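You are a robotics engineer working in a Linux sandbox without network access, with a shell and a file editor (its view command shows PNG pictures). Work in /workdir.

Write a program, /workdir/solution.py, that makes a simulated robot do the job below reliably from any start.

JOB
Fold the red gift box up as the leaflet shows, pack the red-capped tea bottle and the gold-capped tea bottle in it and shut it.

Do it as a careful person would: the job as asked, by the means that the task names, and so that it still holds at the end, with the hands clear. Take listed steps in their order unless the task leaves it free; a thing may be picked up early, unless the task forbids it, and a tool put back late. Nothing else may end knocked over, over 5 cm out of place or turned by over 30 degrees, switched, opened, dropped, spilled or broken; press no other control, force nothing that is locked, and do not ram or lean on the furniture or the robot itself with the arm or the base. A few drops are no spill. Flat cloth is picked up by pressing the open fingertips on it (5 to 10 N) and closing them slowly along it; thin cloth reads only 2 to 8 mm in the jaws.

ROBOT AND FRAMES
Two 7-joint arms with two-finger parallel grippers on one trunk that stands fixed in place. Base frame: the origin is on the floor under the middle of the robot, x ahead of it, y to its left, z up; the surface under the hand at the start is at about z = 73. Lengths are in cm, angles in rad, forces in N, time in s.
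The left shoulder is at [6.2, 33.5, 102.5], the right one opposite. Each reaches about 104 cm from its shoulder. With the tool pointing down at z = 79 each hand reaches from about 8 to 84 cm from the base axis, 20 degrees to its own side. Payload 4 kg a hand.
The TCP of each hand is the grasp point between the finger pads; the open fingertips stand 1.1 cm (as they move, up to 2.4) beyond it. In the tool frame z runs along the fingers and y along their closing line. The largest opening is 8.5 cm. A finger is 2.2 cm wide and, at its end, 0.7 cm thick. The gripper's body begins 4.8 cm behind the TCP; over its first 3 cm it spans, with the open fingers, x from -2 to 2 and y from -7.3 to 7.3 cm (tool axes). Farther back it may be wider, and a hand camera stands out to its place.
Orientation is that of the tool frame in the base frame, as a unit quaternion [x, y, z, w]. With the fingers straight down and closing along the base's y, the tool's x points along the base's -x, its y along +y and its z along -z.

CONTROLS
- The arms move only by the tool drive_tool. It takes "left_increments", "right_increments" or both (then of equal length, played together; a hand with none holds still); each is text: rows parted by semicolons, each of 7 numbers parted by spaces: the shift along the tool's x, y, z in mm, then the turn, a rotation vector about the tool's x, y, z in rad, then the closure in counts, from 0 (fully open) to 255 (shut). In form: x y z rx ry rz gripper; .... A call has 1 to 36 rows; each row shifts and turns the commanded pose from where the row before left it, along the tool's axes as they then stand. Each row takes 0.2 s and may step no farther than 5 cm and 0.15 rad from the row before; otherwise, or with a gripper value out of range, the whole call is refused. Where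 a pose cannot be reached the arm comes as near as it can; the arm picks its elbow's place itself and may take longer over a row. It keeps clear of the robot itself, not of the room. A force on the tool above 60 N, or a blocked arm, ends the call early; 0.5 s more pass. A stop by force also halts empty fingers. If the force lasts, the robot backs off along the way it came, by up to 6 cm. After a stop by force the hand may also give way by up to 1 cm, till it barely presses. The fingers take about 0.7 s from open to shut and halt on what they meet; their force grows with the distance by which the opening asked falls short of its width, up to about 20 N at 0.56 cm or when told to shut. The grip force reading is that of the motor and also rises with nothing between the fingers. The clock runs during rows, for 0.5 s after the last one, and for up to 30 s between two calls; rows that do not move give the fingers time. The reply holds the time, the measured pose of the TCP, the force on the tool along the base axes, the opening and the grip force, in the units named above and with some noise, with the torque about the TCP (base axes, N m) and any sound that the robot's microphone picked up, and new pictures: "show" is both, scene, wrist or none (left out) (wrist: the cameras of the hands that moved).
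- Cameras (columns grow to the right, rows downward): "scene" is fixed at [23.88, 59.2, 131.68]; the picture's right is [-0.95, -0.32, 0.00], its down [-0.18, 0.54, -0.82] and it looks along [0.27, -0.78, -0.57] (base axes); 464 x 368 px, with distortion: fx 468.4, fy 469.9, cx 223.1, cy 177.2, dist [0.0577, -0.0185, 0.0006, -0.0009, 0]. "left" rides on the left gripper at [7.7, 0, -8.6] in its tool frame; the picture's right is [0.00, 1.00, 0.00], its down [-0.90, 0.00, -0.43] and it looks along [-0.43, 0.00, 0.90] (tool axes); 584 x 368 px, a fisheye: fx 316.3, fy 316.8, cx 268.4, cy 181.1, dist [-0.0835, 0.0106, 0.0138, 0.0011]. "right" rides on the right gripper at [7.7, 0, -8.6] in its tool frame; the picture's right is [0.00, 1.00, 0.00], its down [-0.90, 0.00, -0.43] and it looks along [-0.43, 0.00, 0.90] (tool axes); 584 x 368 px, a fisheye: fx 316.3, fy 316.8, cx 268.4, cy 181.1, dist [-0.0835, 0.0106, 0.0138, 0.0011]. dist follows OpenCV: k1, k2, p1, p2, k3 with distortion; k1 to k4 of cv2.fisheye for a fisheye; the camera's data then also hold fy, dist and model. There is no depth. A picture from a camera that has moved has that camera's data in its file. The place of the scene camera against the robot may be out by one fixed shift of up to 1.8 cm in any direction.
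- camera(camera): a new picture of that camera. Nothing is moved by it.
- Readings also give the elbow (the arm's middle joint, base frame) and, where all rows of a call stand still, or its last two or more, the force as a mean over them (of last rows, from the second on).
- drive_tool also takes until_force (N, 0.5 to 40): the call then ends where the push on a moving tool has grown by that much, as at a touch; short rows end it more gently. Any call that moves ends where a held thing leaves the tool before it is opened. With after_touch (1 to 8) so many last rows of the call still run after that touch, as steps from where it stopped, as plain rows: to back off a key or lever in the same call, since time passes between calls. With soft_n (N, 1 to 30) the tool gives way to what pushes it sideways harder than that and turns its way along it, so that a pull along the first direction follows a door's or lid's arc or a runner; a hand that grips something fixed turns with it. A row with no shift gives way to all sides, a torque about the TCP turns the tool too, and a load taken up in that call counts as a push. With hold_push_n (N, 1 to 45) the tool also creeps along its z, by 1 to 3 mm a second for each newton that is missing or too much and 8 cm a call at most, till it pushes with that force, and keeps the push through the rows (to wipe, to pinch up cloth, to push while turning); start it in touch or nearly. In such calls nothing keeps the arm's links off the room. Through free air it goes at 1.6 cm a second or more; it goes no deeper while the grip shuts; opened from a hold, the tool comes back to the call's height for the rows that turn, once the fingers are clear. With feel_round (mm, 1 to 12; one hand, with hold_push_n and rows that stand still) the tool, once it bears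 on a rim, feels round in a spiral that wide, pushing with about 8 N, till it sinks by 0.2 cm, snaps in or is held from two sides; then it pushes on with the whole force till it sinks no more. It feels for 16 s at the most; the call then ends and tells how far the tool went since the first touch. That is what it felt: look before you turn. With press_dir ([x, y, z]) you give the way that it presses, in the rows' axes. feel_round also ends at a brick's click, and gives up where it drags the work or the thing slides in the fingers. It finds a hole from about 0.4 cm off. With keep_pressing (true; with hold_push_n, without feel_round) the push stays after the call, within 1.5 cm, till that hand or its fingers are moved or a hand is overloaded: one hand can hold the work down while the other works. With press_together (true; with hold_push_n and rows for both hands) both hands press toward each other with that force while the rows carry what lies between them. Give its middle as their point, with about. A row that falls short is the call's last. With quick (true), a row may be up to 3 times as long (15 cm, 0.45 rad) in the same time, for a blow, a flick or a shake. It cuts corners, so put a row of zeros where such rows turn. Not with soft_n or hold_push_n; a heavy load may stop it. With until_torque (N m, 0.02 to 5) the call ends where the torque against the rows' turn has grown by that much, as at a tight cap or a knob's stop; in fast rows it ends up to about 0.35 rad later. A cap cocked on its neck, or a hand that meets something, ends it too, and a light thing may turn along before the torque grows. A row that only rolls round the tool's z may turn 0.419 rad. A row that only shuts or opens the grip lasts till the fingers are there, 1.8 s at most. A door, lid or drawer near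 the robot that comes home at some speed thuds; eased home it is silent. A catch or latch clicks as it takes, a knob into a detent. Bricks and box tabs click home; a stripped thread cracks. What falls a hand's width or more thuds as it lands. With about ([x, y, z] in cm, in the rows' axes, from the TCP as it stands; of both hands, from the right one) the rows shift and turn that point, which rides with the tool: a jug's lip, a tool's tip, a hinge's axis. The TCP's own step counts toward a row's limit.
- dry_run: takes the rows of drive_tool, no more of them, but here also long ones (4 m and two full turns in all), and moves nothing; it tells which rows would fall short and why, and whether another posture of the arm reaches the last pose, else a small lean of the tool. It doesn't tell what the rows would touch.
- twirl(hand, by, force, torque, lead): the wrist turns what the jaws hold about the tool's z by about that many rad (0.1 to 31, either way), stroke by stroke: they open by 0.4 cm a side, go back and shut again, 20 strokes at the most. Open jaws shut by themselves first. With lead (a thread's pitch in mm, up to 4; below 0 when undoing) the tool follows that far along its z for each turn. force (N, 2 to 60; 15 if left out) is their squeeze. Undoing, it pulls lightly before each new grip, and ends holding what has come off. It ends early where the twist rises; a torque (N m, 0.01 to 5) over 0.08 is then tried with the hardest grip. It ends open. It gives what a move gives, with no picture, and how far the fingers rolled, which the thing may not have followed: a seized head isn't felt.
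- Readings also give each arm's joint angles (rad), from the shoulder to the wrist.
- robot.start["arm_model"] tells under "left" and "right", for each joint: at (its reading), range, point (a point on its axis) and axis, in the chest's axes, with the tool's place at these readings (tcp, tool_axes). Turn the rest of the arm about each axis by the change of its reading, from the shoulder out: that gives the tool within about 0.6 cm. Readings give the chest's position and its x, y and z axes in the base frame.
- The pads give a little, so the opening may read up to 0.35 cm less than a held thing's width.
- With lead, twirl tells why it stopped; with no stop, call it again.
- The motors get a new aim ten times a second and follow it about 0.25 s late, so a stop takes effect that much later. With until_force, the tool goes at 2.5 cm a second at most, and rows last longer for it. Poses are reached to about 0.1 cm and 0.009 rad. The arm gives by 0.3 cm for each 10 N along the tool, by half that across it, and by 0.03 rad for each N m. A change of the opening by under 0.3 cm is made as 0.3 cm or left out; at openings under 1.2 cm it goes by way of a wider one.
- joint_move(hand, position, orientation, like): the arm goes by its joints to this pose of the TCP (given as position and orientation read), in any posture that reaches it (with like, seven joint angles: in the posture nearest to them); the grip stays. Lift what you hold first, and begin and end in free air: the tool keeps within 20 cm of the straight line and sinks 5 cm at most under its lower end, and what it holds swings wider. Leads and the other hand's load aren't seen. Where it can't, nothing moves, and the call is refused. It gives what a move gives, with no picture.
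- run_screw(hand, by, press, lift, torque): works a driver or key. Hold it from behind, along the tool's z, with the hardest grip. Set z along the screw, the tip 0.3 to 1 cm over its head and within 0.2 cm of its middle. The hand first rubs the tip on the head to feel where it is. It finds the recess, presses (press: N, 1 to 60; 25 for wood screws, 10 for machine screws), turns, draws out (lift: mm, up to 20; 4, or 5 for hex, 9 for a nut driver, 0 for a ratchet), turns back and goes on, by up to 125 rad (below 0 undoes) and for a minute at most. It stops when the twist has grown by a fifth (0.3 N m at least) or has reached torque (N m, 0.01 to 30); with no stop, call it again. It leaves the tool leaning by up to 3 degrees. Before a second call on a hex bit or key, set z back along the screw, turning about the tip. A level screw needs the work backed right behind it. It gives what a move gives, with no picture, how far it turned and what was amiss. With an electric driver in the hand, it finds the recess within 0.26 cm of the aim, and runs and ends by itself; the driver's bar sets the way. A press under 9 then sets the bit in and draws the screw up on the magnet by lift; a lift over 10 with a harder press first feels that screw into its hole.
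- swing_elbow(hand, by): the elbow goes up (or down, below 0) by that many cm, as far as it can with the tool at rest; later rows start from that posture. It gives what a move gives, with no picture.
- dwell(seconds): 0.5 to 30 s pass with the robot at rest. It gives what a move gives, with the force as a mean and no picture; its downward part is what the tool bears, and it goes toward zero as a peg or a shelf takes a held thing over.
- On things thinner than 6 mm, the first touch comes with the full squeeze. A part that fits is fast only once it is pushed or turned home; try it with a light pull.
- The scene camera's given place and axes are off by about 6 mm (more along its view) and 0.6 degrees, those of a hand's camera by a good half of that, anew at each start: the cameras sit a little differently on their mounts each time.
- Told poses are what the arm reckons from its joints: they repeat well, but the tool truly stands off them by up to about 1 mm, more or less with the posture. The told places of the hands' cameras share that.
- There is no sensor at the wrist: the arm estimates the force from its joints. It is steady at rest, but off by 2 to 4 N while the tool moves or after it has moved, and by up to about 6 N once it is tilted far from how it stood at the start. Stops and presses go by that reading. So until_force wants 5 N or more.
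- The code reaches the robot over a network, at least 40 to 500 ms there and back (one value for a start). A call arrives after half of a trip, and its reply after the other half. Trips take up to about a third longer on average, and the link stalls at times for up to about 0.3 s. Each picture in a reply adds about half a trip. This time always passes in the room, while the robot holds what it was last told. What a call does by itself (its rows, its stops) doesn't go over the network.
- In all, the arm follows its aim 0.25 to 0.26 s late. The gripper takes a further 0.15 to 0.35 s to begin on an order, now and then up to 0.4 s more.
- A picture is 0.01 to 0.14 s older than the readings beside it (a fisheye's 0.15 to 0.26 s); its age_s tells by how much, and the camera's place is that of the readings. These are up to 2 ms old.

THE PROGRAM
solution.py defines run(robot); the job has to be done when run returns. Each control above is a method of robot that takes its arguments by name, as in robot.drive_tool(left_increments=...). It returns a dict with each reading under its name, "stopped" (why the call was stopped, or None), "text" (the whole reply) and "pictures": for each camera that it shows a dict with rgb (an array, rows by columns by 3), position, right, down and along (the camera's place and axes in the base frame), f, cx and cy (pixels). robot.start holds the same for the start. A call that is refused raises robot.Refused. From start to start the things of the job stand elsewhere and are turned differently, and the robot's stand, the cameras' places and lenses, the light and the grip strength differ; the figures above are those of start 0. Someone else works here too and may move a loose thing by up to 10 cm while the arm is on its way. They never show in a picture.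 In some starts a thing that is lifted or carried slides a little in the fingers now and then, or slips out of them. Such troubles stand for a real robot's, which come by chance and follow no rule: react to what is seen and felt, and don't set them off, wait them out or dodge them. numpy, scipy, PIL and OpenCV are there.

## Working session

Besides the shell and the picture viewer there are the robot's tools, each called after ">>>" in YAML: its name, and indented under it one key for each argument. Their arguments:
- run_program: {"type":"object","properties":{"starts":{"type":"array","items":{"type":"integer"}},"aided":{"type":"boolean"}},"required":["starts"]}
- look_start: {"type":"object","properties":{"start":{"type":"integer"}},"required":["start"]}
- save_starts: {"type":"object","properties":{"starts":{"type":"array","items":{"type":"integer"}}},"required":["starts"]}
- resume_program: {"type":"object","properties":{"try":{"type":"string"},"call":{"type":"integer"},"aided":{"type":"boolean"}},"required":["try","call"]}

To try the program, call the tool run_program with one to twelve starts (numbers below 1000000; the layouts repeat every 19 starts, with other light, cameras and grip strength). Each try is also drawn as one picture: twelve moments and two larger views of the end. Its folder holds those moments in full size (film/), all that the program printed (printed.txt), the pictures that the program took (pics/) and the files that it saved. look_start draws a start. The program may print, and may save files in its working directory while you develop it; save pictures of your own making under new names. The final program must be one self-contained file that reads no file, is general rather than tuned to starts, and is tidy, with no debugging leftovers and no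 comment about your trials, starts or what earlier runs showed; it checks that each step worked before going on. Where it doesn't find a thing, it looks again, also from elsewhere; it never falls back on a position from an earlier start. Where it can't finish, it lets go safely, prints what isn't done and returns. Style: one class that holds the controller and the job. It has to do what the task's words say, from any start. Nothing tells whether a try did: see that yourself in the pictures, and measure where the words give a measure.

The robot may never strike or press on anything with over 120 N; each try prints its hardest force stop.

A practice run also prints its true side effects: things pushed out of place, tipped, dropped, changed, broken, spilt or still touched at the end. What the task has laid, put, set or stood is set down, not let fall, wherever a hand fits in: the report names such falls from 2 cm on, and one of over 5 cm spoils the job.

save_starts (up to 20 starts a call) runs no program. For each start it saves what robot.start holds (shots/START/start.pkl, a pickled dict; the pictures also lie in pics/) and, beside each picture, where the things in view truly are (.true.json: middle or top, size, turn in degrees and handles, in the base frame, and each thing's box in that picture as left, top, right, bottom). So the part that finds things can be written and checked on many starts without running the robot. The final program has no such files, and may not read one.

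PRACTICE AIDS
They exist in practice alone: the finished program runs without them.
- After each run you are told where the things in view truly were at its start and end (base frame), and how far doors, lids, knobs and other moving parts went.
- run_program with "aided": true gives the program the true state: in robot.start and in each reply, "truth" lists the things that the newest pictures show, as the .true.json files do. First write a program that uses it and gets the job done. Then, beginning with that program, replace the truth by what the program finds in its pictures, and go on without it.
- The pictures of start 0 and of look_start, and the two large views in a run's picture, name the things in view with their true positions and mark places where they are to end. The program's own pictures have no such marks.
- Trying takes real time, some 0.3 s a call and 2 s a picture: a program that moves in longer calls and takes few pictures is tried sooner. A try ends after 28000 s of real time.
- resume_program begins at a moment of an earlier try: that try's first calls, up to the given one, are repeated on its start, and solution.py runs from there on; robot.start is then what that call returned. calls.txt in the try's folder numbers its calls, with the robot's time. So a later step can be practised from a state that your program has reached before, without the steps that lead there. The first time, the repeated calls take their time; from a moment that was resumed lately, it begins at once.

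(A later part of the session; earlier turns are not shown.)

```bash
cd /workdir; cat dev/job.py; cat dev/r.py; cat dev/mk.sh dev/last.sh
```

```text
MID=.14
X,Y,Z=np.eye(3)
SIDE={1:'right',-1:'left'}
def hinge(P,pivot,axis,deg):
    """fold the point P[0] and the directions P[1:]"""
    M=rot(axis,deg); P=np.array(P,float)@M.T; P[0]+=np.array(pivot)-M@pivot; return P
def tips(op): return np.array([(a*1.1,b*(op/2+.72),0) for a in(-1,1) for b in(-1,1)]+[(a*.7,b*(op/2+1.3),-.55) for a in(-1,1) for b in(-1,1)])
def wrap(a): return (a+180)%360-180
def tilt(u,v):
    """direction of the fingers when the hand stands off by u, v for each cm of height"""
    return unit([-u,-v,-1])
class Job(Base):
    def shot(s,tag='',views=None):
        if type(s.r).__name__=='Sim': s.r.snap(tag,views)
    def wait(s,t): s.last=s.r.dwell(seconds=t); s.n+=1
    def look(s):
        s.snap('scene'); s.truebox()
    def yaw(s): return np.degrees(np.arctan2(s.B[1,0],s.B[0,0]))
    def touch(s,p,n,R,press=0):
        """shut fingertips against the face through p with outward normal n"""
        return s.K(p+n*(-(tips(0)@R.T@n).min()-press),R)
    def rest(s,h):
        g=1 if h=='right' else -1
        return (np.array([45,-30*g,105.]),framex(DOWN,[1,0,0]),255)
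    def up(s,h,z=22):
        p,R=s.cmd[h]; return (np.array([p[0],p[1],max(p[2],73+z)]),R,s.grip[h])
    def hold(s,h,at,R,op,push=1.6,via=()):
        low=-(tips(op)@R.T)[:,2].min()
        P=lambda z:s.K([*at,.28+low+z],R,op)
        s.drive(**{h:[*via,P(12),P(1.5)]},still=1); s.drive(**{h:P(-push)},step=.6,still=1); s.say('hold',[h])
        return P
    def prise(s,h,pivot,inward,radius,R,top=55,pre=1.3,nudge=.4):
        """raise a flap by its free edge"""
        pivot=np.array([*pivot,MID]); d=np.array([*inward,0.]); axis=np.cross(Z,d)
        def key(a,pre,dz=0):
            edge=pivot+rot(axis,a)@(-d*radius-Z*MID)
            return s.K(edge+d*(pre-1.1)+Z*dz,R)
        first=np.degrees(nudge/radius)
        s.drive(**{h:[key(0,-1.3,8),key(0,-1.3,1)]},still=1)
        s.drive(**{h:[key(0,-1.2,.3),key(0,-1,-.15),key(0,pre-.3,-.12)]},step=.5,still=2)
        s.drive(**{h:key(first,pre-.3)},step=.3,still=2); s.say('nudge',[h])
        s.drive(**{h:key(first,-1)},step=1,still=1); s.say('off',[h])
        s.drive(**{h:[key(0,-1,-.15),key(0,pre,-.12)]},step=.5,still=2); s.say('push',[h])
        for lo,hi in ((0,top/2),(top/2,top)):
            s.drive(**{h:[key(a,pre) for a in np.linspace(lo,hi,7)[1:]]},step=.4,still=1); s.say('lift%d'%hi,[h])
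    def flap(s,pivot,inward,R,r,outward=0):
        """keys for shut fingers on the outside of a flap that is hinged on the table"""
        pivot=np.array([*pivot,MID]); d=np.array([*inward,0.]); axis=np.cross(Z,d)
        return lambda a:s.touch(*hinge([pivot-d*r-Z*MID,-Z],pivot,axis,a),rot(axis,-outward*np.clip((a-85)/50,0,1))@R,.2)
    def crease(s,w,pivot,inward,radius,R,top,pre=1.3,outward=0):
        s.prise(w,pivot,inward,radius,R,pre=pre); s.shot('55')
        key=s.flap(pivot,inward,R,radius-1.4,outward)
        s.drive(**{w:[key(a) for a in np.linspace(85,top,7)]},step=.7); s.wait(6); s.say('over',[w]); s.shot('over')
        out=np.array(pivot)-np.array(inward)*(radius-1)
        s.drive(**{w:[key(a) for a in np.linspace(top,80,5)[1:]]+[s.K([*out,6],R),s.K([*out,14],R)]},step=2); s.say('rest',[w])
    def front(s,g):
        w,h=SIDE[g],SIDE[-g]; Rh=H(0,lean(25,0,-1)); R=H(0); U=5*g
        s.drive(**{h:s.K([0,1.5,20],Rh,8.5),w:s.K([U+6*g,-16,22],R)})
        P=s.hold(h,(0,1.5),Rh,8.5)
        s.crease(w,(U,-6.7),(0,1),6.65,R,136)
        s.drive(**{w:s.K([U+6*g,-13,20],R)}); s.drive(**{h:[P(2),P(20),s.rest(h)]}); s.say('front done')
    def tuck(s):
        Rh=H(0,lean(30,0,1)); R=H(0); U=-4
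        s.drive(left=s.K([U-8,30,14],R),right=s.K([8,8,20],Rh,8.5))
        P=s.hold('right',(2.5,18.3),Rh,8.5)
        s.crease('left',(U,26.45),(0,-1),6.05,R,175,outward=20)
        s.drive(left=s.K([-16,26,18],R),right=[P(2),P(14)])
    def wing(s,g):
        w,h=SIDE[g],SIDE[-g]; Rh=H(-90*g,lean(25,g,0)); R=H(-90*g)
        s.drive(**{w:s.K([17*g,21.5,16],R),h:s.K([-9*g,18,16],Rh,7)})
        P=s.hold(h,(-2*g,18.3),Rh,7)
        s.crease(w,(8.5*g,21.5),(-g,0),5.6,R,158,pre=1.1,outward=20)
        s.drive(**{h:[P(2),P(14)]})
    def carry(s,h,x,y,yaw):
        """slide the box by its front wall"""
        g=1 if h=='right' else -1; O0,y0=s.O.copy(),s.yaw(); turn=wrap(yaw-y0)
        psi=min((90,-90),key=lambda p:max(abs(wrap(y0+t+90+p-35*g)) for t in (0,turn)))
        R=H(psi,lean(8,0,1)); K=lambda r,op:s.K(hinge([(5*g,-6.7-r,MID)],(0,-6.7,MID),-X,82)[0],R,op)
        s.drive(**{h:[K(16,4),K(8,4),K(3,4)]},still=1); s.drive(**{h:K(3,0)}); s.say('grip',[h])
        path=[]
        for t in np.linspace(0,1,9)[1:]:
            s.O=O0+t*(np.array([x,y,73])-O0); s.B=rot(Z,y0+t*turn); path.append(K(3,0))
        s.drive(**{h:path},step=1.5,turn=.06,still=1); s.say('moved',[h])
        s.drive(**{h:K(3,4)}); s.drive(**{h:K(16,4)}); s.look(); s.say('free',[h])
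    def back(s):
        U=-2; Rh=H(0,lean(45,-1,0)); fold=lambda P,a:hinge(P,(0,6.7,MID),X,a)
        def grip(a,op,r=2.6):
            p=fold([(U,26.45,MID)],a)[0]; t=rot(X,8+.72*a)
            return s.K(p+t@Z*r,t@H(90),op)
        s.drive(left=grip(0,4,14),right=s.K([18,-1,18],Rh))
        s.drive(left=[grip(0,4,8),grip(0,4)],still=1); s.drive(left=grip(0,0)); s.say('grip',['left']); s.shot('grip')
        P=s.hold('right',(14,0),Rh,0)
        for lo,hi in ((0,25),(25,60)):
            s.drive(left=[grip(a,0) for a in np.linspace(lo,hi,6)[1:]],step=1.5,still=1); s.say('lift',['left'])
        s.shot('lifted'); s.wait(3)
        s.drive(left=[grip(a,0) for a in (45,35,28)],step=2,still=1); s.drive(left=grip(28,4)); s.drive(left=grip(28,4,12)); s.say('let go',['left'])
        R=H(0); key=lambda a,r:s.touch(*fold([(U,6.7+r,0),-Z],a),R,0)
        s.drive(left=[s.K([U,24,22],R),s.K([U,28,18],R),s.K([U,28,2],R)]); s.shot('behind')
        edge=lambda a:s.K(fold([(U,26.6,0)],a)[0]+[0,.8,-3],R)
        s.drive(left=[edge(a) for a in (15,22,30,42,55,70,85)],step=1.5,still=1); s.say('85',['left']); s.shot('85')
        s.drive(left=[key(a,r) for a,r in ((105,17),(120,15),(130,12),(136,9))],step=1.5); s.wait(6); s.say('over',['left']); s.shot('over')
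        s.drive(left=[key(a,r) for a,r in ((130,12),(120,15),(105,17),(90,17))]+[edge(70),edge(62)],step=2.5); s.say('back',['left'])
        s.drive(left=s.K([-22,18,24],R),right=[P(2),s.K([22,-1,18],Rh)]); s.drive(left=s.rest('left')); s.say('back done'); s.shot('done')
    def thing(s,name):
        return np.array([t['centre'] for t in s.last['truth'] if t['name']==name][0])
    def park(s,h,at,to):
        g=1 if h=='right' else -1
        def key(p,z,op):
            d=np.array(p[:2])-[6,-33.5*g]; R=H(-90,lean(np.clip((np.linalg.norm(d)-55)*1.5,0,45),1,0))
            return (np.array([p[0],p[1],73+14.3+z])-R[:,2]*0.6,R,counts(op))
        s.drive(**{h:[key(at,12,8.5),key(at,5,8.5),key(at,0,8.5)]},still=1); s.drive(**{h:key(at,0,0)}); s.say('cap',[h])
        a=key(at,0,0); b=lambda z,op=0:(a[0]+[*(np.array(to)-at[:2]),z],a[1],counts(op))
        s.drive(**{h:[(a[0]+[0,0,.8],*a[1:]),b(.8)]},step=2,still=2); s.say('carried',[h])
        s.drive(**{h:b(0)},step=.4,still=1); s.drive(**{h:b(0,8.5)}); s.drive(**{h:b(14,8.5)})
    def ear(s,g,e,wall,top=153):
        w=SIDE[g]
        def key(a,off=0,up=0):
            p,n=hinge([(g*(9.3+4.8),e*(6.7+2.3),0),-Z],(g*9.3,0,MID),np.cross(Z,[-g,0,0]),a)
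            p,n=hinge([p,n],(0,e*6.7,MID),np.cross(Z,[0,-e,0]),wall)
            at=lambda *v:np.interp(a,[0,90,155],v)
            R=H(-g*at(0,80,100 if e>0 else 80),tilt(g*at(.35,.65,.85),e*at(.22,.05,-.22)))
            return s.touch(p+Z*up,n,R,.1-off)
        s.drive(**{w:[key(0,5,10),key(0,4,0),key(0,2,0)]},still=1); s.shot('start')
        s.drive(**{w:[key(a) for a in np.linspace(0,90,7)]},step=.8); s.say('90',[w]); s.shot('90')
        s.drive(**{w:[key(a) for a in np.linspace(90,top,6)[1:]]},step=.8); s.wait(6); s.say('over',[w]); s.shot('over')
        s.drive(**{w:[key(a) for a in np.linspace(top,85,5)[1:]]+[key(80,2),key(80,4,9)]},step=2); s.say('rest',[w])
    def ears(s,g):
        w,h=SIDE[g],SIDE[-g]; Rh=H(-90*g,lean(18,g,0))
        s.drive(**{w:s.K([20*g,0,22],H(-60*g,tilt(.3*g,0))),h:s.K([-9*g,-1,24],Rh,6)})
        P=s.hold(h,(-3*g,-.5),Rh,6)
        s.ear(g,1,72); s.ear(g,-1,76)
        s.drive(**{h:[P(2),P(14)]})
    def inner(s,g):
        w,h=SIDE[g],SIDE[-g]; Rh=H(90*g,lean(3,g,0)); R=H(-90*g)
        s.drive(**{w:s.K([27*g,0,16],R),h:[s.K([-2*g,-6,24],H(0),7),s.K([10*g,-2,16],Rh,7)]})
        P=s.hold(h,(11.9*g,0),Rh,7); s.joints()
        pivot=(16.6*g,0); s.prise(w,pivot,(-g,0),6.95,R,top=40); s.shot('40')
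        key=lambda a:s.touch(*hinge([(g*22.1,0,0),-Z],(*pivot,MID),-g*Y,a),H(-90*g,lean(np.interp(a,[40,60,90,110],[0,15,35,42]),-g,0)),.2)
        s.drive(**{w:[key(a) for a in (60,75,90,100,112)]},step=.7); s.wait(5); s.say('over',[w]); s.shot('over')
        s.drive(**{w:[key(90),key(60),s.K([26*g,0,5],R),s.K([28*g,0,16],R)]},step=2); s.say('rest',[w])
        s.drive(**{h:[P(2),P(14)]})
    def outer(s,g):
        w,h=SIDE[g],SIDE[-g]; Rh=H(-90*g,lean(18,g,0)); R=H(-90*g)
        s.drive(**{h:[s.K([0,-6,24],H(0),6),s.K([-9*g,-2,24],Rh,6)]})
        P=s.hold(h,(-3.5*g,0),Rh,5)
        key=lambda a:s.touch(*hinge([(g*21.8,0,0),-Z],(16.6*g,0,.14+.35*a/180),-g*Y,a),H(-90*g,lean(15,-g,0)),.2)
        s.drive(**{w:[s.K([25*g,0,4],R),key(50)]},still=1)
        s.drive(**{w:[key(a) for a in np.linspace(70,170,7)]},step=.8); s.wait(6); s.say('over',[w]); s.shot('over')
        s.drive(**{w:[key(a) for a in (150,125,100,85)]+[s.K([19.5*g,0,3],R)]},step=2); s.say('rest',[w])
        fold=lambda P,a:hinge(P,(9.62*g,0,MID),-g*Y,a)
        edge=lambda a,pre:s.K(fold([(16.85*g,0,0)],a)[0]+g*(1.1-pre)*X,R)
        s.drive(**{w:[edge(0,-1),edge(0,.9)]},step=.5,still=2); s.say('push',[w])
        s.drive(**{w:[edge(a,1) for a in (8,16,24,32,42)]},step=.4,still=1); s.say('42',[w]); s.shot('42')
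        arc=lambda a:s.K(fold([(16.2*g,0,0)],a)[0]+g*.6*X,R)
        s.drive(**{w:[arc(a) for a in (52,60,68,74)]},step=.5); s.wait(5); s.say('up',[w]); s.shot('up')
        s.drive(**{w:[arc(60),edge(45,0),s.K([21*g,0,5],R),s.K([25*g,0,9],R)]},step=1.5); s.say('rest',[w])
        return P
    def brace(s):
        """hold back and front wall upright by the left ears"""
        R=rot(Z,5)@H(-90,lean(78,1,0)); op=6.3; off=(-1.1,-op/2,-2); Rr=H(0,tilt(.5,-.25))
        key=lambda v,z,roll=10,u=-9.5:s.K([u,v,z],rot(X,-roll)@R,op,off)
        s.drive(left=[s.K([-18,-2,20],H(-90,lean(40,1,0)),op),key(5,11,10,-16),key(6,8,10,-13),key(6,7.9)],right=s.K([6,-14,16],Rr),still=1); s.shot('above')
        s.drive(left=[key(6,6.9),key(4.6,6.6),key(3.25,6.1),key(3.25,5.6)],step=.3,still=1); s.say('back',['left']); s.shot('back')
        push=s.flap((-6,-6.7),(0,1),Rr,5.3)
        s.drive(right=[s.K([0,-14,14],Rr),push(50)],still=1); s.drive(right=[push(70),push(91)],step=.5,still=1); s.say('front',['right']); s.shot('front')
        s.drive(left=key(3.25,5.1,0),turn=.04,still=2); s.say('brace',['left']); s.shot('brace')
        s.drive(right=[push(60),s.K([6,-14,16],Rr)]); s.look(); s.say('braced')
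        p,Q,g=s.cmd['left']+(s.grip['left'],)
        return lambda:s.drive(left=[(p+[0,0,4.5],Q,g),s.K([-18,-2,20],H(-90,lean(40,1,0)),op)])
    def flip(s,h,top=95):
        """fold the lid back"""
        def key(a,off=0):
            p,n=hinge([(-1,6.56,12.8),-Y],(0,6.7,6.85),-X,a)
            return s.touch(p,n,rot(Z,22)@H(0,lean(np.interp(a,[0,top],[58,15]),0,1)),.1-off)
        clear=s.K([5,-5,18],rot(Z,22)@H(0,lean(30,0,1)))
        s.drive(**{h:[clear,key(0,6.5),key(0,1.5)]},still=1); s.shot('lid'); s.joints()
        s.drive(**{h:[key(a) for a in np.linspace(0,top,10)]},step=.8,until_force=18); s.say('flip',[h]); s.shot('flip')
        s.wait(6); s.say('over',[h])
        s.drive(**{h:[key(a) for a in np.linspace(top,30,5)]+[key(30,5),s.K([14,-6,20],H(0,lean(20,0,1)))]},step=2); s.say('rest',[h]); s.shot('rest')
    def roll(s,g,back=38):
        w=SIDE[g]; V=.5; fold=lambda P,a:hinge(P,(9.62*g,0,MID),-g*Y,a)
        def key(u,z,t,op,b=0):
            return s.K([g*u,V,z],rot(X,b*back)@H(0,lean(t,-g,0)),op,off=(0,g*op/2,0))
        def wall(a,r,t,b=0):
            p=fold([(g*(9.62+r),0,0)],a)[0]; return key(g*p[0],p[2],t,8.5,b)
        def both(a,r,z,b):
            top=np.interp(a,[135,180],[0,75]); ridge=hinge([(9.62,0,7.54)],(9.62,0,6.85),-Y,top)[0]
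            p=hinge([ridge-Z*r,-X],ridge,Y,180-a); q=p[0]+p[1]*MID
            d=np.array([9.72-q[0],(q[2]-z)/np.cos(np.radians(b*back))]); return key(9.72,z,np.degrees(np.arctan2(d[1],d[0])),np.linalg.norm(d),b)
        s.drive(**{w:[key(26,16,30,8.5),key(26,7,45,8.5),key(19,3.6,50,8.5),wall(45,5.4,50)]},still=1); s.say('open',[w]); s.shot('open')
        s.drive(**{w:[wall(*a) for a in ((60,5.2,50,.15),(75,5,48,.3),(89,4.6,45,.5))]},step=.7,still=1); s.say('90',[w]); s.shot('90'); s.joints()
        for a in ((90,4.8,4.6,.7),(105,4.8,4.3,.8),(120,4.6,4,.9),(135,4.4,3.8,1),(150,4.2,3.6,1),(170,4,3.2,1)):
            s.drive(**{w:both(*a)},step=.5,turn=.08,still=2,until_force=30); s.say('roll%d'%a[0],[w])
            if a[0] in(120,150): s.shot('roll%d'%a[0])
        s.latch(g)
    def astride(s,g,z,op,u=9.28): return s.K([u*g,.5,z],rot(X,38)@H(0),op)
    def latch(s,g):
        w=SIDE[g]; K=lambda *a:s.astride(g,*a); clicks=0
        def do(tag,keys,**kw):
            r=s.drive(**{w:keys},**{'step':.3,'still':3,**kw}); s.say(tag,[w]); return r['text'].count('click')
        do('squeeze',K(3,0),step=.5); do('pull',K(1.8,0)); do('wide',K(1.8,1.6))
        for op in (.9,.82,.74,.9,.66):
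            clicks+=do('op%.2f'%op,K(1.8,op))
            for z in (.8,.1,-.4): clicks+=do('press',K(z,op))
            do('ease',K(2,op),step=1,still=1)
            if clicks>1: break
            do('wide',K(2,2))
        do('open',K(2.8,4))
        s.drive(**{w:[s.K([9.28*g,-4,9],rot(X,38)@H(0),4),s.K([20*g,-4,18],H(0),4)]}); s.say('done',[w]); s.sync(w)
        if clicks<2: raise SystemError('no click')
    def prepare(s,g):
        s.home(); s.inner(g); P=s.outer(g); s.drive(**{SIDE[-g]:[P(2),P(14)],SIDE[g]:s.K([20*g,-6,20],H(0))}); s.look()
    def first(s):
        s.home(); off=s.brace(); s.flip('right'); s.home('right'); s.look(); s.roll(1); off(); s.sync('left'); s.home(); s.look(); s.say('first side')
    def second(s):
        R=H(-90,lean(20,-1,0)); P=lambda z:s.K([9.3,0,7+z],R); s.home()
        s.drive(right=[P(10),P(1.5)],still=1); s.drive(right=P(-1),step=.6,still=1); s.say('hold',['right'])
        s.roll(-1); s.drive(right=[P(2),P(12)]); s.look(); s.say('second side')
    def stand(s,h,at,spot):
        """stand a bottle in the box, holding it by its cap from above"""
        g=1 if h=='right' else -1; d=np.array(at[:2])-[6,-33.5*g]; R=H(-90,lean(np.clip((np.linalg.norm(d)-55)*1.5,0,45),1,0))
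        key=lambda p,z,op:(np.array([p[0],p[1],73+14.3+z])-R[:,2]*0.6,R,counts(op))
        s.drive(**{h:[key(at,12,8.5),key(at,5,8.5),key(at,0,8.5)]},still=1); s.drive(**{h:key(at,0,0)}); s.say('cap',[h])
        to=s.O+s.B@[*spot,0]; side=s.O+s.B@[15*g,spot[1]-1,0]
        s.drive(**{h:[key(at,.8,0),key(side,.8,0),key(side,8.6,0),key(to,8.6,0),key(to,1,0)]},step=2.5,still=1); s.say('carried',[h])
        s.drive(**{h:key(to,.3,0)},step=.4,still=1); s.say('down',[h]); s.drive(**{h:key(to,.3,6)}); s.drive(**{h:key(to,8,6)}); s.say('stood',[h])
    def lay(s,spot,v,roll):
        """tip a standing bottle over by its cap"""
        h='right'; CAP=14.2
        def key(a,op,back=0):
            M=rot(Y,-a); t=np.radians(a); f=np.clip((a-45)/45,0,1)
            u=np.interp(a,[0,50,90],[spot[0],-6.2,-CAP+7.5]); z=.28+np.interp(a,[0,10,80,90],[0,.4,.4,0])+CAP*np.cos(t)+2.85*np.sin(t)
            R=M@rot(Z,roll*f)@framex(-X,Z)
            return s.K(np.array([u,spot[1]+(v-spot[1])*f,z])+R[:,2]*(1+reach(op)-reach(4)-back),R,op)
        shut=lambda k:(*k[:2],255)
        k=key(0,6,8); s.drive(right=[(k[0]+[0,0,8],*k[1:]),k,key(0,6)],still=1); s.shot('side'); s.joints()
        s.drive(right=shut(key(0,4))); s.say('cap',[h])
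        for lo,hi in ((0,30),(30,60),(60,80),(80,90)):
            s.drive(right=[shut(key(a,4)) for a in np.linspace(lo,hi,5)[1:]],step=1.2,turn=.1,still=1,show='scene'); s.say('tip%d'%hi,[h]); s.shot('tip'); s.bottles()
        s.drive(right=key(90,4.6),still=2); s.say('open',[h]); s.shot('open'); s.drive(right=[key(90,4.6,5),key(90,4.6,14)],step=2); s.look(); s.say('laid',[h]); s.bottles(); s.joints()
    def bottles(s):
        log('     ',' '.join('%s %s t%s'%(t['name'][:4]+t['name'][-3:],s.B.T@(np.array(t['centre'])-s.O),t.get('tilt')) for t in s.last['truth'] if 'bottle' in t['name']))
    def pack(s):
        s.home(); s.look(); at={n:s.thing(n+'-capped tea bottle') for n in ('gold','red')}
        s.stand('right',at['gold'],(5,.5)); s.lay((5,.5),3.0,-15); s.home('right')
        s.stand('left',at['red'],(5,-3.2)); s.home('left'); s.lay((5,-3.2),-2.7,15); s.home('right')
    def shut(s):
        U=3.5; Rl=H(90,tilt(-.35,-.55)); fold=lambda P,a:hinge(P,(0,6.7,6.85),X,a)
        R=lambda a:H(0,tilt(np.interp(a,[-58,30],[.5,.25]),np.interp(a,[-58,-10],[-.2,0])))
        edge=lambda a,off=0,up=0:s.K(fold([(U,6.84,19.9)],a)[0]+[0,.9+off,0]+R(a)[:,2]*(2.2-up),R(a))
        lid=lambda a,r=11.3,press=0:s.touch(*fold([(U,6.84,6.85+r),Y],a),R(a),press)
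        guide=lambda v,z=7.9:s.touch(np.array([-4.5,v,z]),unit([0,-1,.2]),Rl)
        P=lambda z:s.K([-10.2,-4.5,7+z],H(90,lean(10,1,0)))
        s.home(); s.look()
        s.drive(right=[edge(-58,2.5,10),edge(-58,2)],left=[P(10),P(1.5)],still=1); s.drive(left=P(-.6),step=.6,still=1); s.say('hold'); s.shot('behind'); s.joints()
        s.drive(right=[edge(a) for a in np.linspace(-58,0,7)],step=1.5,still=1); s.say('upright',['right']); s.shot('upright')
        s.drive(right=[lid(a) for a in (15,30,45)],step=1.5,still=1,show='scene'); s.say('45',['right']); s.shot('45')
        s.drive(left=[P(1.5),s.K([-13,-8,12],H(90,lean(20,1,.5))),guide(-11,11)]); s.drive(right=lid(56),left=guide(-9,9.6),step=1,still=1)
        s.drive(left=guide(-5.7,9.6),step=.5,still=1,show='scene'); s.say('guide',['left']); s.shot('guide')
        s.drive(right=[lid(63),lid(70)],left=[guide(-5.7,8.8),guide(-6,8.6)],step=.4,still=1,show='scene'); s.say('in'); s.shot('in')
        s.drive(left=[guide(-9,9.5),guide(-12,16),s.rest('left')])
        s.drive(right=[lid(78),lid(85),lid(90)],step=.4,still=2,until_force=25,show='scene'); s.say('down',['right']); s.shot('down')
        for p in (.3,.6,.9): s.drive(right=lid(90,press=p),step=.2,still=2,show='scene'); s.say('press',['right'])
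        s.wait(5)
        s.drive(right=[lid(90,press=-2),lid(90,press=-14)],step=1,show='scene'); s.say('off',['right']); s.home(); s.look(); s.say('end')
def run(robot):
    s=Job(robot); s.look(); s.say('start')
    U=3.5; Rl=H(90,tilt(-.35,-.55)); fold=lambda P,a:hinge(P,(0,6.7,6.85),X,a)
    R=lambda a:H(0,tilt(np.interp(a,[-58,30],[.5,.25]),np.interp(a,[-58,-10],[-.2,0])))
    lid=lambda a,r=11.3,press=0:s.touch(*fold([(U,6.84,6.85+r),Y],a),R(a),press)
    guide=lambda v,z=7.9:s.touch(np.array([-4.5,v,z]),unit([0,-1,.2]),Rl)
    def say(t):
        s.look(); A={t['name'][13:]:t['now'] for t in s.last['truth'] if 'now' in t}; log(t,s.tip('left'),s.force('left').round(),s.tip('right'),s.force('right').round(),[A.get(k) for k in('back wall','lid','tuck flap','front wall')])
    s.drive(left=guide(-5.2,9.6),step=.5,still=1); say('g')
    for a,v,z in ((59,-5.1,9.4),(62,-5.1,9.1),(65,-5.2,8.9),(68,-5.4,8.8),(71,-5.7,8.8)):
        s.drive(right=lid(a),left=guide(v,z),step=.4,still=1); say('in%d'%a)
    s.drive(left=[guide(-9,9.5),guide(-12,16),s.rest('left')]); say('away')
    for a in (76,81,85,88,90,92,94):
        s.drive(right=lid(a),step=.4,still=2); say('down%d'%a)
        if s.force('right')[2]>35: break
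    s.wait(5)
    s.drive(right=[lid(90,press=-2),lid(90,press=-14)],step=1); say('off'); s.wait(10); say('end'); s.bottles()
#!/bin/bash
cd /workdir; cat dev/lib0.py dev/job.py dev/r.py > solution.py; python3 -m py_compile solution.py
#!/bin/bash
d=$(ls -d /workdir/runs/* | tail -${1:-1}); for x in $d; do echo "== $x"; cat $x/log.txt | cut -c1-${2:-260}; done; date
```

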